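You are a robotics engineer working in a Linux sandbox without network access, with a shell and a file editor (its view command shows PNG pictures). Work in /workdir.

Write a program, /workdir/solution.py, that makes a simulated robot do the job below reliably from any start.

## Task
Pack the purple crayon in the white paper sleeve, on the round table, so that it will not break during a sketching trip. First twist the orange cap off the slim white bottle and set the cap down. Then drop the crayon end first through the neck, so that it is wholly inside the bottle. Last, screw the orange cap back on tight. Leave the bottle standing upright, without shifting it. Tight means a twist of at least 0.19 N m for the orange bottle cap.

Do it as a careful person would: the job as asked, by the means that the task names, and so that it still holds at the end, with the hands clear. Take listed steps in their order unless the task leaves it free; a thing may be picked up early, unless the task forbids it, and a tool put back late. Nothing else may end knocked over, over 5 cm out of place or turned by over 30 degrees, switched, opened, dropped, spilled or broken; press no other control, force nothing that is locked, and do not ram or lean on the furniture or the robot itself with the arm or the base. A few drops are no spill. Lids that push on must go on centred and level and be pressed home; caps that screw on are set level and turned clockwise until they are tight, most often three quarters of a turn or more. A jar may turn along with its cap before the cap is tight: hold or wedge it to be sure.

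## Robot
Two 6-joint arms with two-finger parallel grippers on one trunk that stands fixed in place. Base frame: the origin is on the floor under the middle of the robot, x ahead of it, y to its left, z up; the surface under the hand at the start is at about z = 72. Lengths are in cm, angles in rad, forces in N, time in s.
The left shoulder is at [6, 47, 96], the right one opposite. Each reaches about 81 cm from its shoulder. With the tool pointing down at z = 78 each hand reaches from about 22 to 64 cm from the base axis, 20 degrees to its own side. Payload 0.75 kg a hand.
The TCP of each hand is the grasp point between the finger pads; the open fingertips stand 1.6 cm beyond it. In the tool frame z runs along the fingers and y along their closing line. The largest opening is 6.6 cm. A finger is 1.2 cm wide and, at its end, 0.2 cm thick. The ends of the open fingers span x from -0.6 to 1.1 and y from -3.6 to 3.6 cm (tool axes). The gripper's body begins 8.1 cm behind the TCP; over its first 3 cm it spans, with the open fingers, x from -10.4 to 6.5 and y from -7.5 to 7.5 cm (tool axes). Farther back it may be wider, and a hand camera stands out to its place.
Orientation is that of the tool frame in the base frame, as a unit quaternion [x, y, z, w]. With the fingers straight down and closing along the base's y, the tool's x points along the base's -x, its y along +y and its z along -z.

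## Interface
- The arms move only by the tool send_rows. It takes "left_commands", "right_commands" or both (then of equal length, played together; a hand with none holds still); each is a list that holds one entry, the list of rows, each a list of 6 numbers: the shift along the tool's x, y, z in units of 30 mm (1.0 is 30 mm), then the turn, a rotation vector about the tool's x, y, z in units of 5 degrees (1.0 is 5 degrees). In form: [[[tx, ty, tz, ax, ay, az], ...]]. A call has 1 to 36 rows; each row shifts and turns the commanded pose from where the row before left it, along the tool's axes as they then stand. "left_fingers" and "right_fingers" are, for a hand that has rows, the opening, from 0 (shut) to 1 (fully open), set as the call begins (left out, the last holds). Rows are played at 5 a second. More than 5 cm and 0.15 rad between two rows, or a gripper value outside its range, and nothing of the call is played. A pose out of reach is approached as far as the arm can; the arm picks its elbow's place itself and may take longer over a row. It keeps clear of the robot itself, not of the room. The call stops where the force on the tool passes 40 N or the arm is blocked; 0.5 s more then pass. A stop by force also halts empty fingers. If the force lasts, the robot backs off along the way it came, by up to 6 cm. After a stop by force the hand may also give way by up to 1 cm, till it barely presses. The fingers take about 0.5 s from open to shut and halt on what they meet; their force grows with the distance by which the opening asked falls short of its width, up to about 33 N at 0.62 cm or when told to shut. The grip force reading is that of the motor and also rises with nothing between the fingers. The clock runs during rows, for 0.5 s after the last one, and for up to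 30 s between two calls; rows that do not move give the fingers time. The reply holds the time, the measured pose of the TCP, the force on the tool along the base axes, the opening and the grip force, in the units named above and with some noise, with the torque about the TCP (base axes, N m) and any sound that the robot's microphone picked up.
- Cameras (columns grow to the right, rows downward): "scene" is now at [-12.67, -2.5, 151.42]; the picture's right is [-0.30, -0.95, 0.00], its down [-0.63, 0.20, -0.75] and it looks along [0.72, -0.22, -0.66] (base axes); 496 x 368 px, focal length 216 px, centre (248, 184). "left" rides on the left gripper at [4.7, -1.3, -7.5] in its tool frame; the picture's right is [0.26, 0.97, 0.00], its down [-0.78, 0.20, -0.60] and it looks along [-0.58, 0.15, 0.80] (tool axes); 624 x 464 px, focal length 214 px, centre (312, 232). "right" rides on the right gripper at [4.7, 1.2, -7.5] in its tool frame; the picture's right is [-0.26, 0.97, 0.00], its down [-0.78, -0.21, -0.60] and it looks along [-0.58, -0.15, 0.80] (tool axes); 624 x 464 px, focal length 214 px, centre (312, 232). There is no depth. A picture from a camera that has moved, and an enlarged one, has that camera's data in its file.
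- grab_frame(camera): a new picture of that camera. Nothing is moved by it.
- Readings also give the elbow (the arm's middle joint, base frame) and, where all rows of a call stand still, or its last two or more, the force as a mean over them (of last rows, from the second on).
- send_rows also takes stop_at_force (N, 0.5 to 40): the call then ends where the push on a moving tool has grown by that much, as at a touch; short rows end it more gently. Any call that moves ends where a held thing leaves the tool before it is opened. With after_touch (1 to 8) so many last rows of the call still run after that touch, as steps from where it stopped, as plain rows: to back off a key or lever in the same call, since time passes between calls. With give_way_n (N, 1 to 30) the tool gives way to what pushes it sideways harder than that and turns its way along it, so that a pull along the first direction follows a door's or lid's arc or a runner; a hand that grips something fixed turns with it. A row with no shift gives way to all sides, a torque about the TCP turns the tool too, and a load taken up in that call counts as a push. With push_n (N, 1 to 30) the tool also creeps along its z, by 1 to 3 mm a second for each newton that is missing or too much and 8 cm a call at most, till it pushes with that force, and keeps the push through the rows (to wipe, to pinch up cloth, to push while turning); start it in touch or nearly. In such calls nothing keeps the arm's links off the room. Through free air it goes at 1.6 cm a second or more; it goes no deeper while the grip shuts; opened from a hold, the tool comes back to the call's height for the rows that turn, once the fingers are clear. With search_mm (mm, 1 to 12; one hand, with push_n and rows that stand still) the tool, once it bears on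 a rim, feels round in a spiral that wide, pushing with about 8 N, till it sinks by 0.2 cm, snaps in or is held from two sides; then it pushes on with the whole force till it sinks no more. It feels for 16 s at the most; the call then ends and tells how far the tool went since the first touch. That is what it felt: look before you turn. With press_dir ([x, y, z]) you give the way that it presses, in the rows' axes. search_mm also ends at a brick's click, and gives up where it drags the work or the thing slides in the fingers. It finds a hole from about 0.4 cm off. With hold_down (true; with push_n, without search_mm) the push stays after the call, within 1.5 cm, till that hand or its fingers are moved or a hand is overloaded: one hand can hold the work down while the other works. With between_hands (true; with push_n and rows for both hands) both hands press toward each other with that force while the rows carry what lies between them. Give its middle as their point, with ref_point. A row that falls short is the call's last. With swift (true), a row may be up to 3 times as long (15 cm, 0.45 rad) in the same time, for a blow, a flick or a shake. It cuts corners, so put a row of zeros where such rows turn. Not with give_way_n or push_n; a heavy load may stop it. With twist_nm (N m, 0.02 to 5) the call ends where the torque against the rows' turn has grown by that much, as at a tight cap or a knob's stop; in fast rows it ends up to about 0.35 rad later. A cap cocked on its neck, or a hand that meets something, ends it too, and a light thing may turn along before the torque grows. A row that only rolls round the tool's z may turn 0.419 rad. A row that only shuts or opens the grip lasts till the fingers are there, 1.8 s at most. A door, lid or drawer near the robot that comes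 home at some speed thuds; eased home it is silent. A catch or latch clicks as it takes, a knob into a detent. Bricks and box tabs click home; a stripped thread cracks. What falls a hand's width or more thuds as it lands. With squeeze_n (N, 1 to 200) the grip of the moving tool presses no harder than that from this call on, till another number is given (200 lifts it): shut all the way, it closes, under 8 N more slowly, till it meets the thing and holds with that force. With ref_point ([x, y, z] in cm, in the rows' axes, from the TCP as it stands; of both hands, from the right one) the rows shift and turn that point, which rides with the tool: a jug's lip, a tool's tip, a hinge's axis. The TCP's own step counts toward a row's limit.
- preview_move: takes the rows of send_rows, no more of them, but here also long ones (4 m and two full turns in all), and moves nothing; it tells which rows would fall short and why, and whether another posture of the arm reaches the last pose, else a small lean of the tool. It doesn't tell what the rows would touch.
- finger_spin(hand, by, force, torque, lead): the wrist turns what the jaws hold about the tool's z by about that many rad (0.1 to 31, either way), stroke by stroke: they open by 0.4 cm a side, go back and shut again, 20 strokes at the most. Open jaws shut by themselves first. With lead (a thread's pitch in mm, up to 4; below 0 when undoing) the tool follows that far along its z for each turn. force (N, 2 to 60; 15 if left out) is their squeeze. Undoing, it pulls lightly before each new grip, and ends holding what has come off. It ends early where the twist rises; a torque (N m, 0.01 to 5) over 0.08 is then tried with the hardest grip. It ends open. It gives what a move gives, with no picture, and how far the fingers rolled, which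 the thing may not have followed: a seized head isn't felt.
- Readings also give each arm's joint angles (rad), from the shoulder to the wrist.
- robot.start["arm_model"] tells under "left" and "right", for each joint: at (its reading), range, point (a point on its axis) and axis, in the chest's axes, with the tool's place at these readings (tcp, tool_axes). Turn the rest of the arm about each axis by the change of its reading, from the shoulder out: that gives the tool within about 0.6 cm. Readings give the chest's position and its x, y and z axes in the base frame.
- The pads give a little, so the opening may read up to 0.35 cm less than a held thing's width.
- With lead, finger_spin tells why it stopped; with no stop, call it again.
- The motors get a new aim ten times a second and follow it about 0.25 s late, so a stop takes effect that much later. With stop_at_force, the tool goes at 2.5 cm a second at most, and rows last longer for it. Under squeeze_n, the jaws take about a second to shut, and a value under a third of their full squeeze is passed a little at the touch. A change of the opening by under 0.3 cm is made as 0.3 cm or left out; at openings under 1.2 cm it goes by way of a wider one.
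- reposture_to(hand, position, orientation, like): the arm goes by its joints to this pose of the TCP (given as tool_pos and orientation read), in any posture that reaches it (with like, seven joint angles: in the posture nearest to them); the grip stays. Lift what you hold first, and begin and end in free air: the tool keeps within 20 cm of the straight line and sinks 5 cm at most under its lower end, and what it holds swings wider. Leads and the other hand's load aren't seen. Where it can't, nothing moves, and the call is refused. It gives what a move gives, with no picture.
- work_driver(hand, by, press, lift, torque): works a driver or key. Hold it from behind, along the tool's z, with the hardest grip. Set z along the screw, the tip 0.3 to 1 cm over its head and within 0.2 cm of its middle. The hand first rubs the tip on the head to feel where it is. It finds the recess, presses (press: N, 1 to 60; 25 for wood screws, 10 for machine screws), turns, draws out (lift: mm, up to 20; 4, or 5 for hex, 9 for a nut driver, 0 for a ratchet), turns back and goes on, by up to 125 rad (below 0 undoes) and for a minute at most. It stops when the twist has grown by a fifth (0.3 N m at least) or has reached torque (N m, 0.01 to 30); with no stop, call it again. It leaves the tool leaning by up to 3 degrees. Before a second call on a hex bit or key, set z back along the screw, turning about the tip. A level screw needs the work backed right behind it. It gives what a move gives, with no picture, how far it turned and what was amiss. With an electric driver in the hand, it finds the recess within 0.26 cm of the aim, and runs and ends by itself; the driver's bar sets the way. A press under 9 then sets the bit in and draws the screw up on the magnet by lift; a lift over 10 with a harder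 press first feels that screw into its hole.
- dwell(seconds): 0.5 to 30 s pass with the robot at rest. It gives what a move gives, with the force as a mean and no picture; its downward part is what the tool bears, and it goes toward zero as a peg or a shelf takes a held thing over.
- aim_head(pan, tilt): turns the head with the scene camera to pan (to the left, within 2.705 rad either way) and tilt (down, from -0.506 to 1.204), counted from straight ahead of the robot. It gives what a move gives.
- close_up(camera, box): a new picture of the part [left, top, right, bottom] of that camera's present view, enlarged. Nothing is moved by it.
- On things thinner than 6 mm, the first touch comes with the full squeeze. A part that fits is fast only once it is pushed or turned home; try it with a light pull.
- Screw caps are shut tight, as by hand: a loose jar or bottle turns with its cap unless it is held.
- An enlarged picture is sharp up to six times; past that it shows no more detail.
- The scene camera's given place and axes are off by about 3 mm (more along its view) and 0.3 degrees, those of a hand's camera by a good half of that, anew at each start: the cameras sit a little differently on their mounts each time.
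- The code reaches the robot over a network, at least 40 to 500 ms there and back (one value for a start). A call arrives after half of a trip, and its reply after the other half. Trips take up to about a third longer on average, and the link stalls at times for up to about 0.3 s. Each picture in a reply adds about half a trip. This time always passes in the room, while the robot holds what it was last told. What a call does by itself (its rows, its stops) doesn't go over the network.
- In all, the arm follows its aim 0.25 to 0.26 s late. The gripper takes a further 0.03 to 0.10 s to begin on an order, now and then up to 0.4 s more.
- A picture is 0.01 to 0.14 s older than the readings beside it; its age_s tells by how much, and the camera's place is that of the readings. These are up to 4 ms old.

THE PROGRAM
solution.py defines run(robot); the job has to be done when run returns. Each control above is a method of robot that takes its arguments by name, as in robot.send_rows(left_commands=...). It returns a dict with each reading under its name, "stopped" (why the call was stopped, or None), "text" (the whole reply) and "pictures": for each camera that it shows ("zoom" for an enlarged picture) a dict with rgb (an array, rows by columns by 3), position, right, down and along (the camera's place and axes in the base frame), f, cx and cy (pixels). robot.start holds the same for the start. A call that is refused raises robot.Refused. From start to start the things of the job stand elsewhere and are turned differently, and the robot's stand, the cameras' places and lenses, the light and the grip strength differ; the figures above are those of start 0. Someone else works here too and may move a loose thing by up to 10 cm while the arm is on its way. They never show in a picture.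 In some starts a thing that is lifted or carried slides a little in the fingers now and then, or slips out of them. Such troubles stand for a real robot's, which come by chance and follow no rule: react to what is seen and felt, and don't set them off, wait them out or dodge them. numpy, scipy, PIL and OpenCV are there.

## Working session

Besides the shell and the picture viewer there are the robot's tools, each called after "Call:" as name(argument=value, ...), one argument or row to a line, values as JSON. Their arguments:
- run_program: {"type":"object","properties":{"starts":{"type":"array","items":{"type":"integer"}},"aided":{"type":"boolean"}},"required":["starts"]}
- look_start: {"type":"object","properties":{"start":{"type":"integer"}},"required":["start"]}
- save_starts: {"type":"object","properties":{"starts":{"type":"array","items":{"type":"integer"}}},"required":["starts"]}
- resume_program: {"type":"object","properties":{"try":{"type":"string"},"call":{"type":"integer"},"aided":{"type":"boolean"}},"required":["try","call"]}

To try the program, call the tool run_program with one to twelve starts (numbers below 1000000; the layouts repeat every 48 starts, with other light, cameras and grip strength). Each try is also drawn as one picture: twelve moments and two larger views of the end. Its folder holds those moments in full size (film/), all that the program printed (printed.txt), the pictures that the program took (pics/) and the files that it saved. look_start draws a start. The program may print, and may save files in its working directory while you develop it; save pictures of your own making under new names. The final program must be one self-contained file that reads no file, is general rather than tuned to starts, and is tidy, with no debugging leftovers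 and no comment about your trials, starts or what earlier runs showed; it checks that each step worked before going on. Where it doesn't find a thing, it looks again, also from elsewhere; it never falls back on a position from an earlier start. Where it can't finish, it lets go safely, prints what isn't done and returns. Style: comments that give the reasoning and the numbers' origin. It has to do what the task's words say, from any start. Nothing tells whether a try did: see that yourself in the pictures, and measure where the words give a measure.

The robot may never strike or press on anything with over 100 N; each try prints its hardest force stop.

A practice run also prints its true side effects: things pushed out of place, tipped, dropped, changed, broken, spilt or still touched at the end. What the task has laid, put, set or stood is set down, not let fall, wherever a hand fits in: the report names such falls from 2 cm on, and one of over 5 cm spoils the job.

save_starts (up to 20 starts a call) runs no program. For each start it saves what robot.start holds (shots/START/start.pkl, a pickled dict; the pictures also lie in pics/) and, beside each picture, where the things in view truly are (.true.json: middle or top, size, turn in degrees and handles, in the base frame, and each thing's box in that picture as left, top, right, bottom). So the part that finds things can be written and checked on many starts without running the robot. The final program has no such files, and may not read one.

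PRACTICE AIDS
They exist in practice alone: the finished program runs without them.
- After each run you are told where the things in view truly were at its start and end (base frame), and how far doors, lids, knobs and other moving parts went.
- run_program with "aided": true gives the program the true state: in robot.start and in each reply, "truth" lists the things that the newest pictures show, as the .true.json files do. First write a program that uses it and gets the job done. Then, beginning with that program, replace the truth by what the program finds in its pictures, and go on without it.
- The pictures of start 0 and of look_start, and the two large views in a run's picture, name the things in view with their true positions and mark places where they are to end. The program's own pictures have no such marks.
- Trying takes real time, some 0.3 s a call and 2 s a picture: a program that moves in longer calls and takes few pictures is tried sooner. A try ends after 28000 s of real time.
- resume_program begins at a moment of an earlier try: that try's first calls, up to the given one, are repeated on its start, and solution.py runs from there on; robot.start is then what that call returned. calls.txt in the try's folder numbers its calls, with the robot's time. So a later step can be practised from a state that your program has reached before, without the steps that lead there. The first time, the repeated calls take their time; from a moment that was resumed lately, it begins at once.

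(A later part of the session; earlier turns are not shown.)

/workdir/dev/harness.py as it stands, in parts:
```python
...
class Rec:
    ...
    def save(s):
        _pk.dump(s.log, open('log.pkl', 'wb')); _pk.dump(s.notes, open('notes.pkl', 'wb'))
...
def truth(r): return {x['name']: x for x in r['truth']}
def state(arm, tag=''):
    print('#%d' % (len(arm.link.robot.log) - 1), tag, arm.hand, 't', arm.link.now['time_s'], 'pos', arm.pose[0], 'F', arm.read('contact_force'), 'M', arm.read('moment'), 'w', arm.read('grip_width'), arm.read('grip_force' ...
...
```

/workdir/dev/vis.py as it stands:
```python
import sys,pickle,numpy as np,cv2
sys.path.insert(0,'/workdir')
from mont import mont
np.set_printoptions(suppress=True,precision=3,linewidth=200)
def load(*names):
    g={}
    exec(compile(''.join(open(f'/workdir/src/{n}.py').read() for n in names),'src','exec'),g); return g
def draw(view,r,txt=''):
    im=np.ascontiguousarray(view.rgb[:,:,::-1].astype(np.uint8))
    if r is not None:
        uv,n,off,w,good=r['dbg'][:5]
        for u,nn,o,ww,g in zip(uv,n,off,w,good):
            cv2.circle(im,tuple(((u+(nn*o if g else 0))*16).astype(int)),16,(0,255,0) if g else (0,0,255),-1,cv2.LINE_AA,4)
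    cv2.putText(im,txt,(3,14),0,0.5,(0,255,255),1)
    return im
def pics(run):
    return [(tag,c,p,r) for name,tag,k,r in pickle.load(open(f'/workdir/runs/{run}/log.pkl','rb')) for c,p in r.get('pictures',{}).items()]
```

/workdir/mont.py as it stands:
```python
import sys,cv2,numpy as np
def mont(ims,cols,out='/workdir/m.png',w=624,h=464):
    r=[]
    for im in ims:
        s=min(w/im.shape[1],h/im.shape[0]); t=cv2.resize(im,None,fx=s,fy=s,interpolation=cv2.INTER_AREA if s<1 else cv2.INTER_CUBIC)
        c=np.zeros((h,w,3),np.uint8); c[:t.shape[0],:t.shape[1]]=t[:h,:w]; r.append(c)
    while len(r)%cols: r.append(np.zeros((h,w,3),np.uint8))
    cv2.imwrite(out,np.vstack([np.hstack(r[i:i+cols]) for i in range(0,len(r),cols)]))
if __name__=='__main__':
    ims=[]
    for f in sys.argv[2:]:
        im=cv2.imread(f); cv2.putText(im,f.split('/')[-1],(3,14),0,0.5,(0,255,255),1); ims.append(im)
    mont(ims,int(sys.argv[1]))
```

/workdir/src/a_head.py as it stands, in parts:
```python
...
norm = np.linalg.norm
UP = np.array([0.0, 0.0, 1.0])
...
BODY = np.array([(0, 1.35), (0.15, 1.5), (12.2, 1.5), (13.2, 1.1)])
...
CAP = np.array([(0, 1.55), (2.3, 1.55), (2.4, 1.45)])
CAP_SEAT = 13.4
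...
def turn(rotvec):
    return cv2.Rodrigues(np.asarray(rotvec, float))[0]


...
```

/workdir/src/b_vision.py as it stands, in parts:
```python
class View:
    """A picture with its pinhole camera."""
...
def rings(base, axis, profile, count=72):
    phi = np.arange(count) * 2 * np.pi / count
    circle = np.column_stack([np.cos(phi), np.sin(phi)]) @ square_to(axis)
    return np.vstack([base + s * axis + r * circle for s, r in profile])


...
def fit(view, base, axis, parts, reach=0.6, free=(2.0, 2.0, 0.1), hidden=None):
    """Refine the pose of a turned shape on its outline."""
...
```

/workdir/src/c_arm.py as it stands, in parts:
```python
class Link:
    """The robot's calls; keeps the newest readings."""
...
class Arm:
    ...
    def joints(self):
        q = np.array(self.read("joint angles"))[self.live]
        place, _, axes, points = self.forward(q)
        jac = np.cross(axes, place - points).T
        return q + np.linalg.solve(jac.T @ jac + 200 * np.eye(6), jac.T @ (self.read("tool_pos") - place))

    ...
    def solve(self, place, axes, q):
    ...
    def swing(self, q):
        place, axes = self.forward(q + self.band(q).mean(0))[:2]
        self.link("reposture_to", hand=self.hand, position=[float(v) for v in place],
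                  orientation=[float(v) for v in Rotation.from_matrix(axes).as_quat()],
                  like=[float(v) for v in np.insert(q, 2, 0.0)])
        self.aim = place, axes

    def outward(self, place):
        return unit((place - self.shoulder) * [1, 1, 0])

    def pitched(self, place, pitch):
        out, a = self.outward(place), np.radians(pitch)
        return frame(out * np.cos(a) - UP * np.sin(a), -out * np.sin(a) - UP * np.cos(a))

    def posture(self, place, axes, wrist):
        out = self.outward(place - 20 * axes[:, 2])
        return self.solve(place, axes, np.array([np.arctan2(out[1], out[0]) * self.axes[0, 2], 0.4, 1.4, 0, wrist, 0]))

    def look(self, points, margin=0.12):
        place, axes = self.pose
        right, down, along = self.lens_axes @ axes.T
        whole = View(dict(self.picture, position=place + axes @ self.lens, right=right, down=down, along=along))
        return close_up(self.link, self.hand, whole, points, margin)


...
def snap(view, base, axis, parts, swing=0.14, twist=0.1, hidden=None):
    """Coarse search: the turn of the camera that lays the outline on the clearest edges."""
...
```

```bash
cd /workdir && cat runs/009_start13/printed.txt | cut -c1-190 | sed "s/, ('crayon.*//" | grep -v "^left_\|^right_[eoj]"
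```

```text
#129 open right t 194.8 pos [ 41.06 -10.06  88.38] F [-8.4, -1.9, 9.6] M [0.06, -0.33, -0.06] w 4.45 0.0 q [0.798, 0.606, 0.0, 1.267, 0.038, 1.253, 2.796]
   truth [('empty ', [42.3, -10.0, 79.6], -150.0, 6), ('orange', [23.4, -21.0, 73.6], -175.0, 90)
#131 back right t 200.5 pos [ 41.37 -10.45  87.82] F [-5.5, -2.0, 5.4] M [0.03, -0.1, -0.1] w 4.48 0.0 q [0.791, 0.616, 0.0, 1.267, 0.031, 1.251, -2.796]
   truth [('empty ', [41.4, -10.3, 79.6], -163.0, 16), ('orange', [22.3, -21.1, 73.6], -175.0, 90)
#133 grip right t 207.9 pos [ 42.04 -11.15  87.8 ] F [-3.1, -4.9, 6.5] M [0.09, 0.0, -0.02] w 0.77 33.4 q [0.775, 0.618, 0.0, 1.265, 0.019, 1.255, -2.798]
   truth [('empty ', [41.6, -10.2, 79.6], -163.0, 13), ('orange', [22.3, -21.1, 73.6], -175.0, 90)
aim [ 41.78 -10.7   88.1 ]
  #135 send_rows stopped in row 2 (right hand): the torque grew by the amount asked; the commanded pose is now the measured one ['stopped in row 2 (right hand): the torque grew by the amount
#135 twist right t 209.8 pos [ 42.02 -11.09  87.82] F [-4.9, -4.1, -1.2] M [0.42, 0.05, -0.45] w 0.74 33.2 q [0.777, 0.618, 0.0, 1.265, 0.021, 1.255, -2.749]
   truth [('empty ', [41.6, -10.2, 79.6], -163.0, 13), ('orange', [22.3, -21.1, 73.6], -175.0, 90)
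time_s: 209.8
right_tool_pos: [42.02, -11.1, 87.82]
right_contact_force: [-4.9, -4.1, -1.2]
right_moment: [0.42, 0.05, -0.45]
right_grip_width: 0.74
right_grip_force: 33.2
right joints allow a turn about the tool's z of: [5.76, -0.175]
chest position: [-0.0, 0.03, 95.99]
chest axes: [[1.0, 0.0, 0.0001], [0.0, 1.0, -0.0001], [-0.0001, 0.0001, 1.0]]
head pan, tilt: [-0.251, 0.787]
stopped in row 2 (right hand): the torque grew by the amount asked; the commanded pose is now the measured one
#137 rest right t 211.9 pos [ 42.04 -11.08  87.87] F [-4.1, -3.7, -2.0] M [0.47, -0.1, -0.26] w 0.74 32.7 q [0.777, 0.618, 0.0, 1.264, 0.021, 1.255, -2.763]
#138 turn right t 213.4 pos [ 42.02 -11.07  87.88] F [0.9, 0.2, 0.6] M [0.28, -0.13, 0.15] w 0.72 33.0 q [0.777, 0.618, 0.0, 1.264, 0.021, 1.257, -2.747]
#139 turn right t 214.9 pos [ 41.97 -11.04  87.86] F [5.3, 4.4, 2.3] M [0.13, 0.47, 0.27] w 0.71 33.1 q [0.777, 0.618, 0.0, 1.264, 0.023, 1.257, -2.704]
#140 turn right t 216.3 pos [ 41.95 -11.02  87.88] F [-6.4, -5.0, -0.6] M [0.44, -0.19, 0.33] w 0.72 33.1 q [0.777, 0.618, 0.0, 1.264, 0.023, 1.257, -2.663]
#141 turn right t 217.8 pos [ 41.93 -10.98  87.89] F [-4.9, -3.6, 0.4] M [0.33, -0.09, 0.42] w 0.73 32.9 q [0.778, 0.618, 0.0, 1.264, 0.024, 1.257, -2.611]
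#141  right t 217.8 pos [ 41.93 -10.98  87.89] F [-4.9, -3.6, 0.4] M [0.33, -0.09, 0.42] w 0.73 32.9 q [0.778, 0.618, 0.0, 1.264, 0.024, 1.257, -2.611]
   truth [('empty ', [41.5, -10.2, 79.6], -164.0, 11), ('orange', [22.3, -21.1, 73.6], -175.0, 90)
#142  left t 217.8 pos [ 40.9  -11.58  79.41] F [-0.7, 1.1, 0.6] M [-0.05, 0.05, -0.27] w 2.53 32.5 q [1.042, 1.051, 0.0, 1.381, 0.047, -0.679, -0.03]
#143 turn right t 219.9 pos [ 41.96 -10.91  87.9 ] F [11.8, 12.4, 5.6] M [0.03, 0.54, 0.28] w 0.67 32.9 q [0.778, 0.618, 0.0, 1.264, 0.026, 1.253, -2.56]
#144 turn right t 221.4 pos [ 41.91 -10.93  87.93] F [-4.0, -2.4, 0.1] M [0.5, -0.07, 0.36] w 0.66 33.1 q [0.778, 0.616, 0.0, 1.264, 0.026, 1.257, -2.512]
#145 turn right t 222.9 pos [ 41.96 -10.9   87.94] F [13.1, 12.0, 5.8] M [0.06, 0.58, 0.35] w 0.66 33.1 q [0.778, 0.616, 0.0, 1.265, 0.024, 1.251, -2.461]
#146 turn right t 224.4 pos [ 41.92 -10.93  87.96] F [-3.5, -2.7, 0.5] M [0.56, -0.11, 0.33] w 0.66 33.4 q [0.778, 0.614, 0.0, 1.265, 0.024, 1.253, -2.412]
#146  right t 224.4 pos [ 41.92 -10.93  87.96] F [-3.5, -2.7, 0.5] M [0.56, -0.11, 0.33] w 0.66 33.4 q [0.778, 0.614, 0.0, 1.265, 0.024, 1.253, -2.412]
   truth [('empty ', [41.5, -10.2, 79.6], -164.0, 11), ('orange', [22.3, -21.1, 73.6], -175.0, 90)
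#147  left t 224.4 pos [ 40.81 -11.62  79.42] F [-0.5, -0.2, -0.6] M [0.05, -0.07, -0.22] w 2.53 33.3 q [1.044, 1.051, 0.0, 1.381, 0.045, -0.679, -0.038]
#148 turn right t 226.5 pos [ 41.92 -10.9   88.  ] F [9.3, 9.0, 5.7] M [-0.12, 0.33, 0.3] w 0.65 32.9 q [0.778, 0.614, 0.0, 1.264, 0.026, 1.253, -2.361]
#149 turn right t 228.0 pos [ 41.87 -10.92  88.03] F [-10.5, -9.9, 0.6] M [0.55, -0.15, 0.32] w 0.62 32.9 q [0.778, 0.614, 0.0, 1.264, 0.026, 1.258, -2.307]
#150 turn right t 229.5 pos [ 41.98 -10.84  88.04] F [7.8, 8.5, 4.9] M [0.06, 0.47, 0.27] w 0.62 32.6 q [0.778, 0.614, 0.0, 1.264, 0.024, 1.251, -2.253]
#151 turn right t 231.1 pos [ 41.98 -10.85  88.05] F [0.1, 0.1, -0.3] M [0.58, -0.18, 0.28] w 0.62 33.0 q [0.778, 0.614, 0.0, 1.264, 0.024, 1.251, -2.206]
#151  right t 231.1 pos [ 41.98 -10.85  88.05] F [0.1, 0.1, -0.3] M [0.58, -0.18, 0.28] w 0.62 33.0 q [0.778, 0.614, 0.0, 1.264, 0.024, 1.251, -2.206]
   truth [('empty ', [41.4, -10.3, 79.6], -165.0, 10), ('orange', [22.3, -21.1, 73.6], -175.0, 90)
#152  left t 231.1 pos [ 40.79 -11.65  79.42] F [0.0, -0.2, 0.1] M [-0.07, -0.02, -0.25] w 2.53 33.3 q [1.044, 1.051, 0.0, 1.381, 0.045, -0.679, -0.031]
#153 turn right t 233.2 pos [ 41.98 -10.85  88.05] F [1.0, 0.8, 0.5] M [0.54, -0.07, 0.28] w 0.64 33.3 q [0.778, 0.614, 0.0, 1.264, 0.023, 1.251, -2.155]
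#154 turn right t 234.7 pos [ 41.99 -10.85  88.07] F [-4.0, -2.8, 0.0] M [0.62, -0.2, 0.34] w 0.61 32.9 q [0.778, 0.614, 0.0, 1.264, 0.023, 1.251, -2.112]
#155 turn right t 236.1 pos [ 41.99 -10.85  88.08] F [-3.9, -3.4, -0.5] M [0.58, -0.16, 0.33] w 0.59 33.7 q [0.778, 0.614, 0.0, 1.262, 0.023, 1.253, -2.061]
#156 turn right t 237.7 pos [ 41.99 -10.86  88.11] F [-3.3, -2.2, 0.8] M [0.61, -0.16, 0.27] w 0.58 32.6 q [0.778, 0.614, 0.0, 1.262, 0.023, 1.253, -2.007]
#156  right t 237.7 pos [ 41.99 -10.86  88.11] F [-3.3, -2.2, 0.8] M [0.61, -0.16, 0.27] w 0.58 32.6 q [0.778, 0.614, 0.0, 1.262, 0.023, 1.253, -2.007]
   truth [('empty ', [41.3, -10.4, 79.6], -165.0, 10), ('orange', [22.3, -21.1, 73.6], -175.0, 90)
#157  left t 237.7 pos [ 40.67 -11.74  79.41] F [-0.2, -0.8, 0.3] M [-0.04, -0.08, -0.22] w 2.53 33.3 q [1.045, 1.051, 0.0, 1.381, 0.045, -0.679, -0.035]
#158 turn right t 239.8 pos [ 41.99 -10.87  88.12] F [-2.0, -1.0, -0.2] M [0.46, -0.01, 0.33] w 0.58 32.7 q [0.778, 0.614, 0.0, 1.262, 0.023, 1.255, -1.958]
#159 turn right t 241.3 pos [ 42.02 -10.87  88.13] F [-0.6, -1.3, 0.5] M [0.43, 0.0, 0.28] w 0.58 33.1 q [0.778, 0.614, 0.0, 1.26, 0.021, 1.255, -1.908]
#160 turn right t 242.8 pos [ 42.03 -10.88  88.14] F [-2.1, -0.7, 0.9] M [0.39, -0.03, 0.27] w 0.59 33.1 q [0.778, 0.614, 0.0, 1.26, 0.021, 1.255, -1.855]
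#161 turn right t 244.3 pos [ 42.05 -10.88  88.12] F [2.7, 2.2, 2.4] M [0.26, 0.11, 0.26] w 0.59 33.3 q [0.778, 0.614, 0.0, 1.26, 0.019, 1.255, -1.801]
#161  right t 244.3 pos [ 42.05 -10.88  88.12] F [2.7, 2.2, 2.4] M [0.26, 0.11, 0.26] w 0.59 33.3 q [0.778, 0.614, 0.0, 1.26, 0.019, 1.255, -1.801]
   truth [('empty ', [41.2, -10.4, 79.6], -165.0, 10), ('orange', [22.3, -21.1, 73.6], -175.0, 90)
#162  left t 244.3 pos [ 40.6  -11.76  79.41] F [-0.8, -1.0, -0.2] M [-0.1, -0.09, -0.25] w 2.53 33.1 q [1.047, 1.051, 0.0, 1.381, 0.045, -0.679, -0.033]
#163 turn right t 246.4 pos [ 42.07 -10.9   88.13] F [2.5, 1.9, 2.5] M [0.29, 0.04, 0.23] w 0.58 32.7 q [0.778, 0.614, 0.0, 1.26, 0.017, 1.255, -1.756]
#164 turn right t 247.9 pos [ 42.13 -10.9   88.14] F [-1.9, -1.4, -0.1] M [0.42, -0.43, 0.35] w 0.58 32.9 q [0.778, 0.614, 0.0, 1.26, 0.019, 1.253, -1.712]
#165 turn right t 249.3 pos [ 42.13 -10.92  88.14] F [7.6, 6.6, 3.9] M [0.19, 0.15, 0.36] w 0.6 32.9 q [0.778, 0.614, 0.0, 1.26, 0.017, 1.253, -1.663]
#166 turn right t 250.8 pos [ 42.1  -10.97  88.16] F [-9.0, -9.3, 0.1] M [0.4, -0.44, 0.4] w 0.58 33.2 q [0.778, 0.614, 0.0, 1.26, 0.017, 1.257, -1.614]
#166  right t 250.8 pos [ 42.1  -10.97  88.16] F [-9.0, -9.3, 0.1] M [0.4, -0.44, 0.4] w 0.58 33.2 q [0.778, 0.614, 0.0, 1.26, 0.017, 1.257, -1.614]
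   truth [('empty ', [41.2, -10.4, 79.6], -165.0, 10), ('orange', [22.3, -21.1, 73.6], -175.0, 90)
#167  left t 250.8 pos [ 40.51 -11.82  79.42] F [-1.7, -1.7, 0.5] M [0.02, 0.04, -0.29] w 2.53 33.0 q [1.049, 1.051, 0.0, 1.381, 0.044, -0.679, -0.035]
#167  left t 250.8 pos [ 40.51 -11.82  79.42] F [-1.7, -1.7, 0.5] M [0.02, 0.04, -0.29] w 2.53 33.0 q [1.049, 1.051, 0.0, 1.381, 0.044, -0.679, -0.035]
```

View /workdir/runs/009_start13/film.png

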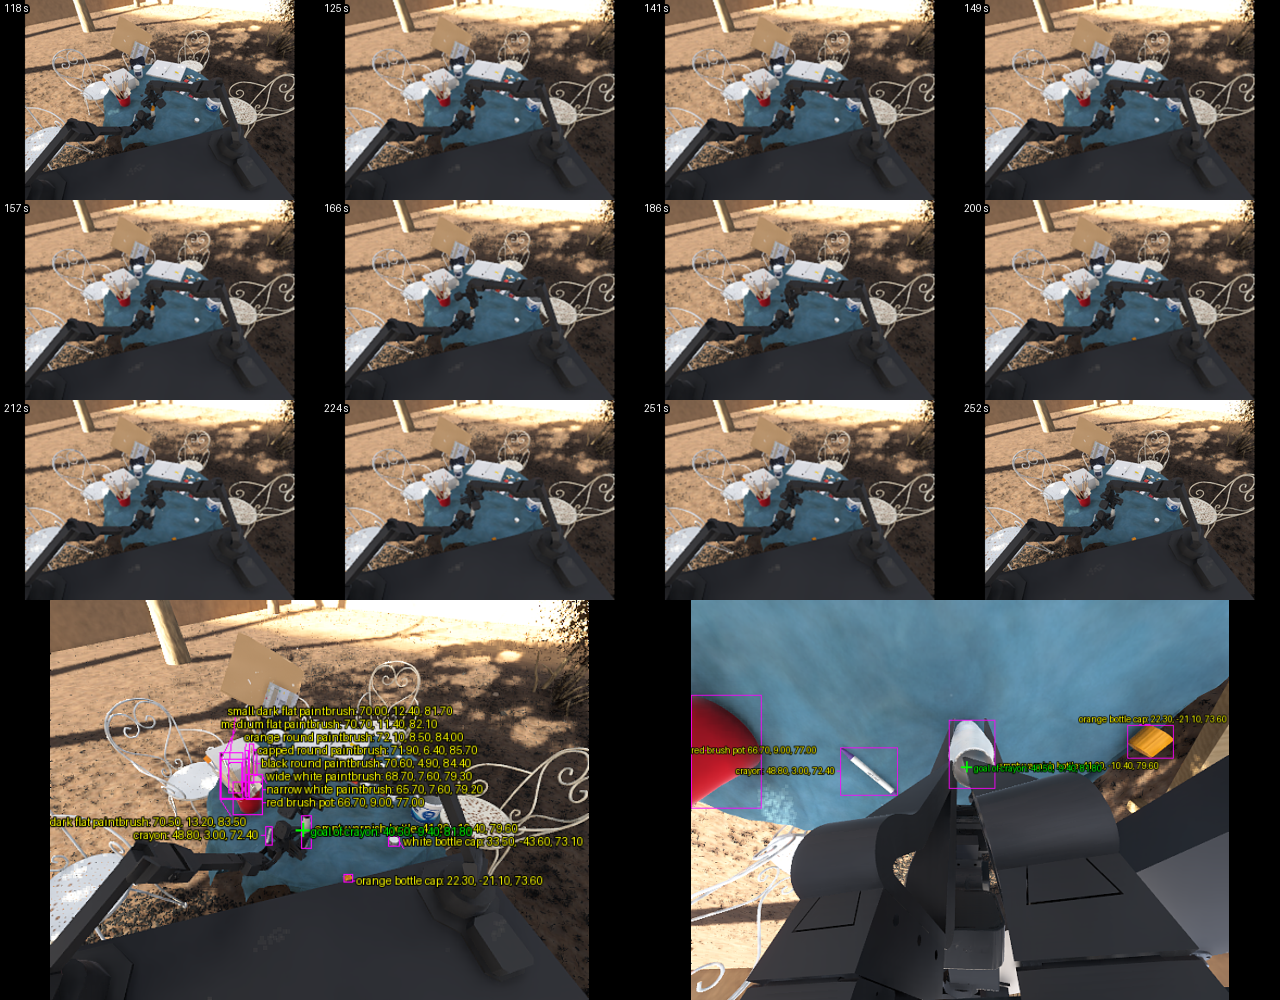

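```bash
cd /workdir && ls runs/009_start13/pics runs/009_start13/film | head -50; sed -n 120,135p runs/009_start13/calls.txt; sed -n 120,135p runs/008_start13/calls.txt
```

```text
runs/009_start13/film:
00_118s.png
01_125s.png
02_141s.png
03_149s.png
04_157s.png
05_166s.png
06_186s.png
07_200s.png
08_212s.png
09_224s.png
10_251s.png
11_252s.png

runs/009_start13/pics:
161_zoom.json
161_zoom.png
163_zoom.json
163_zoom.png
166_zoom.json
166_zoom.png
168_zoom.json
168_zoom.png
170_zoom.json
170_zoom.png
177_zoom.json
177_zoom.png
183_zoom.json
183_zoom.png
188_zoom.json
188_zoom.png
194_zoom.json
194_zoom.png
199_zoom.json
199_zoom.png
205_zoom.json
205_zoom.png
120 184.3 s close_up
121 185.9 s send_rows
122 186.3 s close_up
123 188.0 s send_rows
124 188.4 s close_up
125 190.2 s send_rows
126 190.5 s close_up
127 192.2 s send_rows
128 192.6 s close_up
129 194.8 s send_rows
130 195.2 s close_up
131 200.5 s send_rows
132 200.9 s close_up
133 207.9 s send_rows
134 208.3 s close_up
135 209.8 s send_rows
120 184.1 s close_up
121 185.8 s send_rows
122 186.1 s close_up
123 187.8 s send_rows
124 188.2 s close_up
125 189.9 s send_rows
126 190.3 s close_up
127 192.0 s send_rows
128 192.4 s close_up
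```

```bash
cd /workdir && cat > dev/e8.py <<'E'

CAPPED=[(BODY,pale),(CAP+[CAP_SEAT,0],orange)]
def run(robot):
    robot=Rec(robot); link=Link(robot)
    try:
        T=truth(robot.start); b=np.array(T['empty varnish bottle']['centre']); b[2]=72
        L,R=Arm(link,'left'),Arm(link,'right')
        def park(A):
            s=np.sign(A.shoulder[1]); p=np.array([24,s*38,104.]); A.swing(A.posture(p,A.pitched(p,90),1.4)[0])
        park(L); park(R)
        for A in (R,L):
            v=A.outward(b); d=norm((b-A.shoulder)[:2])
            for pitch,yaw,rl,back,z,wr in [(90,0,0,max(0,d-56),23,1.4),(90,0,1.5,max(0,d-56)+3,23,1.4),(90,0,2.9,max(0,d-56)+8,22,1.4),(90,0,-1.5,max(0,d-56)+3,23,1.4),
                        (65,0,0,8,20,1),(60,35,0,9,20,1),(60,-35,0,9,20,1),(60,0,2.9,14,17,1),(85,0,2.9,22,6,1),(60,0,2.9,22,6,.5),(70,0,1.5,22,8,.7),
                        (10,0,0,12,14,-.8),(10,0,0,8,9,-.8),(10,0,0,4,9,-.8),(10,0,0,8,15,-.8),(0,0,0,8,17,-.8),(10,20,0,9,12,-.8),(10,-20,0,9,12,-.8),(25,0,0,14,10,-.5),(10,0,0,15,22,-.8)]:
                Y=turn(UP*np.radians(yaw)); p=b+z*UP-back*(Y@v); ax=Y@A.pitched(b,pitch)@turn([0,0,rl])
                out=A.outward(p-20*ax[:,2]); q,miss=A.solve(p,ax,np.array([np.arctan2(out[1],out[0])*A.axes[0,2],0.4,1.4,0,wr,rl]))
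                if miss>0.1: print('skip',pitch,yaw,rl); continue
                try: A.swing(q)
                except robot.Refused as e: print('refused',e); continue
                view=A.look(rings(b,UP,np.vstack([BODY,CAP+[CAP_SEAT,0]]),8),0.16); state(A)
            park(A)
    finally: robot.save()
E
cat src/a_head.py src/b_vision.py src/c_arm.py dev/harness.py dev/e8.py > solution.py
```

```text
(no output)
```

Call:
run_program(
  starts=[17,19],
  aided=true,
)

```text
start 17: the program ran to its end; ended at 92 s after 76 calls; force stops 0; side effects: none; picture: runs/010_start17/film.png
truly, at the start (base frame, cm): empty varnish bottle middle [44.5, -10.5, 79.5], turned -29.0 degrees; crayon middle [32.9, -6.2, 72.4], turned -58.0 degrees; orange bottle cap middle [44.5, -10.5, 86.6], turned -29.0 degrees; narrow white paintbrush middle [58.6, 7.6, 79.2], turned -157.0 degrees; wide orange flat paintbrush middle [61.9, 14.6, 83.9], turned -107.0 degrees; white bottle cap middle [26.4, -43.6, 73.1], turned -135.0 degrees; black round paintbrush middle [63.5, 4.9, 84.4], turned -153.0 degrees; capped round paintbrush middle [64.9, 6.4, 85.7], turned -147.0 degrees; dark flat paintbrush middle [63.4, 13.2, 83.5], turned -115.0 degrees; wide white paintbrush middle [61.6, 7.6, 79.3], turned -138.0 degrees; fine round paintbrush middle [63.8, 6.0, 83.2], turned -130.0 degrees; small dark flat paintbrush middle [62.9, 12.4, 81.7], turned -114.0 degrees; medium flat paintbrush middle [63.7, 11.4, 82.1], turned -99.0 degrees; brown round paintbrush middle [64.2, 6.4, 82.8], turned -130.0 degrees; orange round paintbrush middle [65.0, 8.5, 84.0], turned -142.0 degrees; red brush pot middle [59.7, 9.0, 77.0], turned -135.0 degrees
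truly, at the end (base frame, cm): empty varnish bottle middle [44.5, -10.5, 79.5], turned -29.0 degrees; crayon middle [32.9, -6.2, 72.4], turned -58.0 degrees; white bottle cap middle [26.4, -43.6, 73.1], turned -135.0 degrees; orange bottle cap middle [44.5, -10.5, 86.6], turned -29.0 degrees; water tub middle [36.2, -62.5, 78.2], turned -153.0 degrees; paint tube middle [51.1, -52.1, 72.7], turned 130.0 degrees
truly, parts that move: charcoal box tray slides from 0 (shut) to 82 (open) mm: 0 at the start, 0 to 0 on the way, 0 at the end
 48.7 pos [ 33.87 -20.68  93.96] F [8.4, 5.0, -14.2] M [0.28, -0.29, 0.1] w 6.6 0.2 q [0.752, 0.073, 0.0, 2.71, -0.01, -1.04, 0.009]
#45  left t 55.5 pos [37.35  0.57 95.59] F [-15.6, 25.3, -7.3] M [-0.2, -0.25, -0.04] w 6.6 0.1 q [0.977, 0.817, 0.0, 0.642, 0.002, 1.67, -0.002]
#47  left t 57.9 pos [35.62  2.84 93.56] F [16.3, -23.7, 2.3] M [0.31, 0.12, 0.06] w 6.6 0.1 q [0.979, 0.691, 0.0, 0.939, 0.0, 1.536, -1.496]
skip 90 0 2.9
#49  left t 61.4 pos [35.53  2.96 93.58] F [5.1, -8.5, -3.9] M [-0.06, -0.15, -0.03] w 6.6 0.1 q [0.981, 0.681, 0.0, 0.956, 0.0, 1.525, 1.491]
#51  left t 63.7 pos [40.17 -3.79 91.42] F [8.0, -11.5, 0.8] M [0.18, 0.23, 0.03] w 6.6 0.0 q [0.981, 0.682, 0.0, 1.089, -0.005, 0.946, 0.012]
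#53  left t 65.8 pos [36.15 -7.19 92.55] F [-8.5, 23.0, -2.3] M [-0.25, 0.01, -0.11] w 6.6 0.1 q [1.178, 0.749, 0.0, 0.96, -0.415, 1.08, 0.935]
#55  left t 68.4 pos [44.63 -1.56 92.57] F [-18.2, 16.7, -2.3] M [-0.08, -0.23, 0.12] w 6.6 0.0 q [0.785, 0.752, 0.0, 0.949, 0.408, 1.089, -0.932]
skip 60 0 2.9
skip 85 0 2.9
skip 60 0 2.9
#57  left t 70.7 pos [32.34  7.95 79.09] F [8.8, -11.6, -8.1] M [0.18, 0.21, 0.11] w 6.6 0.1 q [0.979, 0.501, 0.0, 1.868, -0.01, 0.44, -1.484]
#59  left t 73.5 pos [37.91 -0.85 87.11] F [0.5, -4.2, 5.0] M [0.31, 0.2, 0.1] w 6.6 0.1 q [0.983, 0.649, 0.0, 1.972, 0.0, -0.892, -0.005]
#61  left t 75.0 pos [40.03 -3.8  81.81] F [-7.1, 10.8, 7.8] M [-0.27, -0.24, -0.09] w 6.6 0.1 q [0.979, 0.855, 0.0, 1.766, -0.003, -0.885, -0.003]
#63  left t 76.5 pos [42.37 -7.04 81.78] F [-8.5, 12.3, 8.5] M [-0.18, -0.19, -0.01] w 6.6 0.0 q [0.977, 0.929, 0.0, 1.576, -0.003, -0.766, -0.003]
#65  left t 78.0 pos [40.09 -3.84 85.49] F [8.1, -10.4, -10.2] M [0.34, 0.15, -0.03] w 6.6 0.0 q [0.981, 0.74, 0.0, 1.799, 0.0, -0.771, -0.003]
#67  left t 79.5 pos [40.12 -4.01 89.41] F [4.2, -5.1, 1.0] M [0.24, 0.15, -0.02] w 6.6 0.0 q [0.981, 0.738, 0.0, 1.808, -0.003, -0.981, 0.002]
#69  left t 81.6 pos [37.42 -5.11 84.77] F [-3.5, 13.1, 7.6] M [-0.12, -0.23, 0.05] w 6.6 0.0 q [1.206, 0.81, 0.0, 1.707, 0.752, -0.906, -0.408]
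#71  left t 84.6 pos [42.22 -1.86 84.67] F [-11.3, 8.8, 7.5] M [-0.14, 0.02, 0.01] w 6.6 0.0 q [0.756, 0.81, 0.0, 1.709, -0.752, -0.901, 0.41]
#73  left t 86.6 pos [36.84  1.26 80.95] F [6.8, -8.0, -13.1] M [-0.24, -0.19, -0.05] w 6.6 0.1 q [0.977, 0.66, 0.0, 1.995, -0.003, -0.637, 0.002]
#75  left t 88.2 pos [36.16  1.77 92.98] F [6.8, -10.9, -8.9] M [0.3, 0.21, -0.03] w 6.6 0.1 q [0.981, 0.403, 0.0, 2.115, -0.005, -0.75, -0.002]

start 19: the program ran to its end; ended at 79 s after 69 calls; force stops 0; side effects: none; picture: runs/010_start19/film.png
truly, at the start (base frame, cm): empty varnish bottle middle [36.3, -16.0, 79.5], turned 129.0 degrees; crayon middle [45.2, 4.0, 72.4], turned -52.0 degrees; orange bottle cap middle [36.3, -16.0, 86.6], turned 129.0 degrees; white bottle cap middle [33.5, -43.6, 73.1], turned -135.0 degrees; narrow white paintbrush middle [65.7, 7.6, 79.2], turned -157.0 degrees
truly, at the end (base frame, cm): empty varnish bottle middle [36.3, -16.0, 79.5], turned 129.0 degrees; crayon middle [45.2, 4.0, 72.4], turned -52.0 degrees; orange bottle cap middle [36.3, -16.0, 86.6], turned 129.0 degrees; white bottle cap middle [33.5, -43.6, 73.1], turned -135.0 degrees; water tub middle [43.3, -62.5, 78.2], turned -153.0 degrees
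pos [ 26.05 -26.44  94.33] F [6.1, 10.0, -16.2] M [0.31, -0.28, -0.09] w 6.6 0.1 q [0.806, -0.157, 0.0, 3.035, 0.014, -1.143, 0.0]
#31  left t 44.4 pos [30.33 -3.36 95.44] F [-12.3, 26.3, -7.0] M [-0.36, -0.14, 0.02] w 6.6 0.1 q [1.121, 0.813, 0.0, 0.654, -0.002, 1.663, 0.003]
#33  left t 46.7 pos [29.02 -0.87 93.7 ] F [9.9, -22.4, 0.3] M [0.06, -0.09, 0.04] w 6.6 0.0 q [1.122, 0.682, 0.0, 0.951, 0.002, 1.525, -1.497]
skip 90 0 2.9
#35  left t 50.1 pos [28.94 -0.73 93.82] F [-1.0, 5.2, -6.7] M [-0.36, -0.18, -0.05] w 6.6 0.0 q [1.122, 0.677, 0.0, 0.955, 0.003, 1.531, 1.494]
#37  left t 52.3 pos [32.84 -8.87 92.95] F [1.2, -4.1, 5.4] M [0.3, 0.29, 0.02] w 6.6 0.2 q [1.122, 0.688, 0.0, 1.033, 0.0, 0.972, 0.005]
#39  left t 54.1 pos [ 28.46 -11.51  92.41] F [-4.9, 24.3, -2.1] M [-0.33, 0.04, -0.21] w 6.6 0.1 q [1.316, 0.785, 0.0, 0.895, -0.403, 1.108, 0.916]
#41  left t 56.7 pos [37.65 -7.13 92.17] F [-6.5, 5.9, 1.0] M [0.21, 0.03, -0.06] w 6.6 0.0 q [0.929, 0.791, 0.0, 0.892, 0.408, 1.11, -0.923]
skip 60 0 2.9
skip 85 0 2.9
skip 60 0 2.9
#43  left t 58.9 pos [26.84  3.95 79.17] F [7.3, -12.9, -6.1] M [0.31, 0.21, 0.09] w 6.6 0.0 q [1.119, 0.515, 0.0, 1.836, 0.007, 0.454, -1.501]
#45  left t 61.6 pos [31.24 -5.48 87.  ] F [3.1, -4.2, 5.7] M [0.36, 0.14, -0.02] w 6.6 0.0 q [1.122, 0.665, 0.0, 1.941, 0.002, -0.878, -0.009]
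#47  left t 63.0 pos [32.78 -8.73 81.75] F [-5.8, 10.2, 7.6] M [-0.32, -0.18, 0.05] w 6.6 0.1 q [1.124, 0.871, 0.0, 1.733, 0.003, -0.871, -0.007]
#49  left t 64.4 pos [ 34.52 -12.32  81.68] F [-6.1, 12.6, 7.6] M [-0.33, -0.23, 0.01] w 6.6 0.2 q [1.124, 0.948, 0.0, 1.539, 0.003, -0.752, -0.007]
#51  left t 65.9 pos [32.86 -8.78 85.67] F [5.5, -12.7, -9.3] M [0.42, 0.16, 0.0] w 6.6 0.0 q [1.122, 0.75, 0.0, 1.768, 0.002, -0.754, -0.007]
#53  left t 67.3 pos [32.94 -8.9  89.47] F [2.6, -5.5, 2.5] M [0.35, 0.17, 0.05] w 6.6 0.0 q [1.122, 0.749, 0.0, 1.777, 0.003, -0.958, -0.007]
#55  left t 69.3 pos [30.02 -9.61 84.74] F [-2.3, 14.4, 6.6] M [-0.27, -0.32, 0.08] w 6.6 0.1 q [1.344, 0.822, 0.0, 1.677, 0.756, -0.89, -0.422]
#57  left t 72.1 pos [35.26 -7.09 84.37] F [-6.5, 6.5, 5.3] M [0.28, -0.01, 0.26] w 6.6 0.0 q [0.901, 0.829, 0.0, 1.674, -0.754, -0.89, 0.422]
#59  left t 74.1 pos [30.32 -3.32 81.13] F [6.0, -8.9, -11.6] M [-0.38, -0.18, -0.06] w 6.6 0.1 q [1.119, 0.667, 0.0, 1.965, -0.012, -0.62, 0.003]
#61  left t 75.5 pos [29.93 -2.59 93.09] F [7.3, -11.3, -7.3] M [0.42, 0.15, -0.05] w 6.6 0.0 q [1.121, 0.417, 0.0, 2.086, -0.002, -0.737, 0.0]
```

```bash
cd /workdir && cat > dev/an7.py <<'E'
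import sys; sys.path.insert(0,'/workdir/dev')
from vis import *
g=load('a_head','b_vision','c_arm'); globals().update(g)
CAPPED=[(BODY,pale),(CAP+[CAP_SEAT,0],orange)]
class R0:
    pass
data={}
for run in sys.argv[1:]:
    log=pickle.load(open(f'runs/{run}/log.pkl','rb'))
    rb=R0(); rb.start=log[0][3]; link=Link(rb); arms={h:Arm(link,h) for h in ('left','right')}
    T={t['name']:t for t in rb.start['truth']}; b=np.array(T['empty varnish bottle']['centre']); b[2]=72
    ims=[]
    for i,(name,_,k,r) in enumerate(log[1:],1):
        link.now.update({a:c for a,c in r.items() if c is not None})
        if name=='close_up':
            A=arms[k['camera']]; v=View(r['pictures']['zoom'])
            base,axis=snap(v,b,UP,CAPPED); f=fit(v,base,axis,CAPPED)
            if f is None: print(i,'none'); continue
            p,R=A.pose
            cam=R.T@(v.eye-p)-A.lens
            print(i,A.hand[0],A.joints.round(2),'mid',(f['base']+10*f['axis']-b-10*UP).round(2),'tilt',np.degrees(f['axis'][:2]).round(1),np.round(f['share'],2),f['sigma'].round(3),cam.round(2))
            data.setdefault((run,A.hand),[]).append((A.joints,R.T@(f['base']+10*f['axis']-p),R.T@f['axis'],f['share'],b,f['sigma'],A.aim))
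            ims.append(draw(v,f,str(i)))
    mont(ims,8,out=f'/workdir/m_{run}.png',w=234,h=174)
pickle.dump(data,open('dev/cal.pkl','wb'))
E
python dev/an7.py 010_start17 010_start19; cp m_010_start17.png m.png
```

```text
4 r [ 0.76  0.64  0.96  0.    1.54 -0.  ] mid [ 0.   -1.91  0.1 ] tilt [0.4 4.4] [0.96 1.  ] [0.02  0.022 0.053 0.002 0.002] [-0.02  0.03  0.07]
6 r [0.76 0.55 1.17 0.   1.44 1.49] mid [ 0.1  -1.28 -0.14] tilt [0.4 4.4] [0.98 0.91] [0.022 0.023 0.046 0.002 0.002] [-0.03 -0.    0.04]
8 r [ 0.76  0.38  1.47 -0.    1.3   2.9 ] mid [ 0.3  -1.16  0.17] tilt [0.5 4.3] [1.  0.9] [0.028 0.028 0.202 0.002 0.002] [-0.02  0.1  -0.  ]
10 r [ 0.76  0.51  1.18  0.    1.43 -1.5 ] mid [ 0.37 -2.07 -0.11] tilt [0.5 4.5] [0.97 0.91] [0.021 0.019 0.05  0.002 0.002] [ 0.06  0.04 -0.01]
12 r [ 0.76  0.17  1.92  0.    0.63 -0.01] mid [-0.54 -1.09 -1.02] tilt [-0.1  4.3] [1. 1.] [0.038 0.033 0.068 0.004 0.004] [ 0.1  -0.   -0.01]
14 r [ 0.48  0.22  1.85  0.56  0.8  -1.23] mid [-1.63 -0.75 -1.09] tilt [0.9 2.5] [1. 1.] [0.024 0.049 0.077 0.002 0.005] [ 0.07  0.   -0.06]
16 r [ 1.04  0.22  1.85 -0.57  0.8   1.24] mid [ 0.94 -1.12  0.29] tilt [-2.1  4.9] [1. 1.] [0.061 0.027 0.076 0.006 0.002] [ 0.04  0.02 -0.02]
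18 r [0.76 0.03 2.26 0.01 0.34 2.88] mid [-0.53 -0.28 -0.39] tilt [0.5 4.8] [1. 0.] [0.25  0.222 0.754 0.033 0.037] [-0.13  0.15 -0.05]
20 none
22 none
24 r [0.76 0.14 2.51 0.01 0.15 1.49] mid [-1.81  0.94 -1.36] tilt [0.1 3.9] [0.95 0.  ] [0.349 0.258 0.279 0.065 0.05 ] [-0.01 -0.01 -0.03]
26 r [ 0.76  0.49  2.57 -0.   -1.34  0.  ] mid [-0.88  1.64 -2.44] tilt [-0.9  1.9] [0.11 0.97] [0.376 0.316 0.063 0.03  0.032] [ 0.07  0.   -0.1 ]
28 r [ 0.76  0.71  2.39  0.   -1.36  0.01] mid [-1.48  1.02 -0.05] tilt [-1.4 -0. ] [0.39 0.  ] [0.175 0.162 0.223 0.036 0.034] [ 0.12 -0.03  0.01]
30 r [ 0.76  0.72  2.25 -0.   -1.25  0.01] mid [-0.79  1.47  0.64] tilt [-1.5  1.8] [0.38 0.04] [0.503 0.386 0.217 0.041 0.051] [ 0.08 -0.03 -0.01]
32 r [ 0.76  0.5   2.44 -0.   -1.2   0.01] mid [-0.4   1.73 -2.14] tilt [-0.4  3.6] [0.14 0.91] [0.423 0.365 0.085 0.036 0.037] [ 0.03 -0.02 -0.14]
34 r [ 0.76  0.52  2.44  0.   -1.4  -0.  ] mid [-1.05  1.03 -2.28] tilt [4.  6.5] [0.   0.96] [0.333 0.335 0.067 0.025 0.031] [ 0.05  0.02 -0.11]
36 r [ 0.4   0.6   2.34 -0.74 -1.26  0.12] mid [ 0.6  -2.58  0.19] tilt [-3.9 -1.7] [0.31 0.  ] [0.506 0.811 1.995 0.069 0.048] [ 0.12  0.   -0.14]
38 r [ 1.11  0.6   2.34  0.73 -1.26 -0.12] mid [-1.01  2.07 -2.26] tilt [4.2 3.8] [0.21 0.9 ] [0.453 0.232 0.13  0.021 0.042] [ 0.07 -0.01 -0.03]
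40 r [ 0.76  0.47  2.6  -0.   -1.06 -0.  ] mid [-1.52  1.5  -2.57] tilt [2.5 4.4] [0.37 0.88] [0.2   0.205 0.106 0.024 0.025] [ 0.11 -0.   -0.07]
42 r [ 0.75  0.07  2.71 -0.01 -1.04  0.01] mid [-1.47  0.62 -2.52] tilt [1.3 6.2] [0.   0.97] [0.7   0.788 0.175 0.037 0.039] [ 0.04  0.04 -0.13]
45 l [ 0.98  0.82  0.64  0.    1.67 -0.  ] mid [ 0.34 -1.    0.44] tilt [-4.1  0.4] [1. 1.] [0.047 0.058 0.095 0.005 0.004] [ 0.02 -0.02  0.01]
47 l [ 0.98  0.69  0.94  0.    1.54 -1.5 ] mid [ 0.16 -1.21  0.54] tilt [-3.9  0.6] [0.98 0.76] [0.025 0.047 0.056 0.004 0.002] [ 0.03 -0.15  0.04]
49 l [ 0.98  0.68  0.96 -0.    1.53  1.49] mid [-0.2  -1.03  0.74] tilt [-4.2  0.6] [0.99 0.97] [0.037 0.036 0.087 0.002 0.003] [-0.05 -0.01 -0.02]
51 l [ 0.98  0.68  1.09 -0.01  0.95  0.01] mid [-0.18 -1.03  0.51] tilt [-4.3  0.3] [1. 1.] [0.036 0.044 0.058 0.004 0.003] [ 0.05 -0.01 -0.01]
53 l [ 1.18  0.75  0.96 -0.42  1.08  0.94] mid [-0.45 -1.66  1.01] tilt [-3.9  0.6] [1. 1.] [0.052 0.032 0.068 0.003 0.005] [-0.04  0.02 -0.  ]
55 l [ 0.79  0.75  0.95  0.41  1.09 -0.93] mid [ 0.31 -0.48 -0.35] tilt [-4.2 -0.3] [1. 1.] [0.025 0.057 0.074 0.006 0.002] [ 0.02 -0.03 -0.02]
57 l [ 0.98  0.5   1.87 -0.01  0.44 -1.48] mid [-1.88 -1.62 -0.79] tilt [-2.3 -1.8] [0.32 0.  ] [0.196 0.515 0.412 0.091 0.036] [ 0.   -0.1  -0.03]
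59 l [ 0.98  0.65  1.97  0.   -0.89 -0.  ] mid [-2.66 -1.48  0.92] tilt [-2.2 -1.2] [0.5  0.85] [0.21  0.367 0.096 0.041 0.024] [-0.05 -0.   -0.  ]
61 l [ 0.98  0.86  1.77 -0.   -0.88 -0.  ] mid [-2.72 -1.52  0.91] tilt [-2.6 -0.4] [0.57 0.87] [0.085 0.155 0.074 0.017 0.009] [-0.05 -0.03  0.06]
63 l [ 0.98  0.93  1.58 -0.   -0.77 -0.  ] mid [-2.53 -1.29  0.61] tilt [-2.9 -0.4] [0.5 0.8] [0.082 0.152 0.211 0.02  0.01 ] [-0.01 -0.04  0.06]
65 l [ 0.98  0.74  1.8   0.   -0.77 -0.  ] mid [-2.49 -1.41  0.79] tilt [-2.3 -1.4] [0.54 0.81] [0.157 0.273 0.137 0.034 0.02 ] [-0.   -0.04 -0.11]
67 l [ 0.98  0.74  1.81 -0.   -0.98  0.  ] mid [-2.16 -1.74  0.87] tilt [-4.2  0.9] [0.05 0.92] [0.562 0.793 0.186 0.049 0.036] [-0.09  0.01  0.01]
69 l [ 1.21  0.81  1.71  0.75 -0.91 -0.41] mid [-1.93 -1.33  1.16] tilt [-2.4 -1.5] [0.56 0.97] [0.211 0.171 0.136 0.021 0.025] [-0.03 -0.01  0.02]
71 l [ 0.76  0.81  1.71 -0.75 -0.9   0.41] mid [-3.24 -1.05  0.24] tilt [-2.  -1.6] [0.71 0.72] [0.057 0.311 0.155 0.041 0.007] [-0.02 -0.02  0.02]
73 l [ 0.98  0.66  1.99 -0.   -0.64  0.  ] mid [-2.72 -1.8   1.03] tilt [-2.8  0.1] [0.67 0.88] [0.129 0.228 0.053 0.027 0.015] [-0.04 -0.07 -0.06]
75 l [ 0.98  0.4   2.12 -0.01 -0.75 -0.  ] mid [-2.25 -1.61  1.1 ] tilt [-2.3 -1.7] [0.85 1.  ] [0.345 0.522 0.051 0.025 0.018] [-0.03 -0.   -0.02]
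4 r [ 0.79  0.28  1.56  0.    1.3  -0.  ] mid [-0.46  1.    0.18] tilt [-0.3 -2.7] [1.   0.99] [0.022 0.023 0.054 0.002 0.002] [-0.04  0.05  0.09]
6 r [ 0.8   0.22  1.68 -0.    1.26  1.5 ] mid [-0.25  1.01  0.25] tilt [-0.2 -2.5] [1.   0.98] [0.019 0.019 0.041 0.002 0.001] [-0.05  0.01  0.02]
8 r [0.8  0.07 1.9  0.   1.17 2.89] mid [0.06 0.69 1.11] tilt [-0.2 -2.7] [1. 1.] [0.026 0.032 0.304 0.002 0.002] [-0.05  0.08 -0.  ]
10 r [ 0.8   0.18  1.69 -0.    1.25 -1.49] mid [-0.21  0.83  0.25] tilt [-0.2 -2.8] [1.   0.98] [0.022 0.024 0.055 0.002 0.002] [ 0.02  0.05 -0.01]
12 r [ 0.8  -0.13  2.28  0.01  0.56 -0.02] mid [-0.1   0.45  0.66] tilt [-0.1 -3.3] [1. 1.] [0.038 0.037 0.057 0.004 0.003] [0.05 0.   0.02]
14 r [ 0.43 -0.05  2.21  0.63  0.76 -1.4 ] mid [0.66 0.01 0.6 ] tilt [-0.2 -2.2] [1. 1.] [0.029 0.059 0.077 0.003 0.006] [ 0.06  0.01 -0.  ]
16 r [ 1.17 -0.04  2.19 -0.63  0.77  1.4 ] mid [-1.13  0.72 -0.08] tilt [ 1.  -3.5] [1. 1.] [0.046 0.023 0.065 0.005 0.002] [ 0.06  0.03 -0.02]
18 r [ 0.8  -0.29  2.59 -0.01  0.31  2.9 ] mid [ 0.18 -0.14  1.44] tilt [-0.4 -3.8] [1. 0.] [0.251 0.265 0.688 0.038 0.034] [-0.05  0.09 -0.03]
20 r [ 0.8   0.44  2.77  0.01 -1.49  0.01] mid [-0.07 -0.6   0.53] tilt [ 1.  -2.3] [0.4  0.79] [0.383 0.312 0.09  0.039 0.032] [ 0.07 -0.01 -0.02]
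22 r [ 0.8   0.53  2.77  0.01 -1.74  0.  ] mid [ 0.34 -0.26  0.69] tilt [-1.3 -3. ] [0.06 0.92] [0.819 0.541 0.177 0.051 0.035] [ 0.06 -0.01 -0.04]
24 r [ 0.26  0.58  2.64 -0.87 -1.46 -0.07] mid [ 0.37 -0.61  0.6 ] tilt [ 2.4 -0.1] [0.54 1.  ] [0.143 0.242 0.154 0.031 0.019] [ 0.1   0.02 -0.09]
26 r [ 1.33  0.58  2.62  0.87 -1.45  0.07] mid [-0.73 -0.86  0.24] tilt [-2.6 -4.3] [0.53 0.82] [0.267 0.099 0.142 0.04  0.015] [ 0.07  0.03 -0.05]
28 r [ 0.81 -0.16  3.03  0.01 -1.14 -0.  ] mid [-0.04 -0.45  1.07] tilt [ 1.1 -3.2] [0.76 0.9 ] [0.556 0.462 0.079 0.029 0.025] [ 0.04 -0.01 -0.05]
31 l [ 1.12  0.81  0.65 -0.    1.66  0.  ] mid [-1.5  -0.68  1.34] tilt [3.3 3.3] [1. 1.] [0.034 0.058 0.079 0.003 0.005] [ 0.03 -0.    0.01]
33 l [ 1.12  0.68  0.95  0.    1.53 -1.5 ] mid [-1.19 -0.65  1.36] tilt [3.5 3.4] [1.  0.8] [0.023 0.049 0.046 0.004 0.002] [ 0.08 -0.05 -0.  ]
35 l [1.12 0.68 0.95 0.   1.53 1.49] mid [-1.54 -0.45  1.66] tilt [2.9 3.7] [0.85 0.98] [0.027 0.044 0.089 0.003 0.002] [ 0.03 -0.02  0.02]
37 l [1.12 0.69 1.03 0.   0.97 0.  ] mid [-0.81 -0.17  1.23] tilt [2.7 3.1] [1. 1.] [0.028 0.041 0.057 0.003 0.004] [ 0.06  0.01 -0.  ]
39 l [ 1.32  0.79  0.9  -0.4   1.11  0.92] mid [-1.19  0.06  0.28] tilt [3.3 2. ] [1. 1.] [0.042 0.028 0.059 0.003 0.005] [-0.   -0.01  0.05]
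41 l [ 0.93  0.79  0.89  0.41  1.11 -0.92] mid [-0.33 -0.31  2.03] tilt [2.2 4. ] [0.99 1.  ] [0.024 0.053 0.053 0.002 0.005] [ 0.04 -0.04  0.  ]
43 l [ 1.12  0.52  1.84  0.01  0.45 -1.5 ] mid [0.72 1.31 1.59] tilt [1.5 4.4] [0.89 0.  ] [0.097 0.305 0.126 0.014 0.043] [ 0.08 -0.1  -0.  ]
45 l [ 1.12  0.67  1.94  0.   -0.88 -0.01] mid [1.87 1.88 0.91] tilt [0.9 1.2] [0.63 0.89] [0.214 0.282 0.096 0.027 0.035] [ 0.03 -0.01 -0.  ]
47 l [ 1.12  0.87  1.73  0.   -0.87 -0.01] mid [1.89 1.63 1.  ] tilt [0.7 1.5] [0.69 0.87] [0.127 0.156 0.098 0.014 0.018] [ 0.06 -0.02  0.12]
49 l [ 1.12  0.95  1.54  0.   -0.75 -0.01] mid [1.47 1.61 0.69] tilt [0.7 2.2] [0.72 0.59] [0.119 0.129 0.231 0.017 0.019] [-0.01 -0.02  0.06]
51 l [ 1.12  0.75  1.77  0.   -0.75 -0.01] mid [1.63 1.7  0.89] tilt [1.3 1.3] [0.74 0.89] [0.168 0.219 0.124 0.027 0.021] [ 0.09 -0.   -0.08]
53 l [ 1.12  0.75  1.78  0.   -0.96 -0.01] mid [1.87 1.58 0.89] tilt [0.  3.3] [0.48 0.81] [0.389 0.478 0.071 0.033 0.04 ] [-0.01  0.01  0.07]
55 l [ 1.34  0.82  1.68  0.76 -0.89 -0.42] mid [1.24 2.1  0.26] tilt [2.1 0.5] [0.76 0.93] [0.225 0.146 0.136 0.018 0.028] [-0.    0.01  0.03]
57 l [ 0.9   0.83  1.67 -0.75 -0.89  0.42] mid [1.95 1.26 1.45] tilt [0.6 2.4] [0.76 0.9 ] [0.072 0.211 0.136 0.009 0.027] [ 0.02 -0.01 -0.  ]
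59 l [ 1.12  0.67  1.97 -0.01 -0.62  0.  ] mid [1.98 1.55 1.11] tilt [0.4 1.9] [0.69 0.88] [0.153 0.226 0.057 0.018 0.027] [ 0.01 -0.03 -0.02]
61 l [ 1.12  0.42  2.09 -0.   -0.74  0.  ] mid [1.83 1.68 1.11] tilt [1.6 0.7] [0.87 0.94] [0.316 0.461 0.053 0.025 0.018] [-0.04 -0.   -0.01]
```

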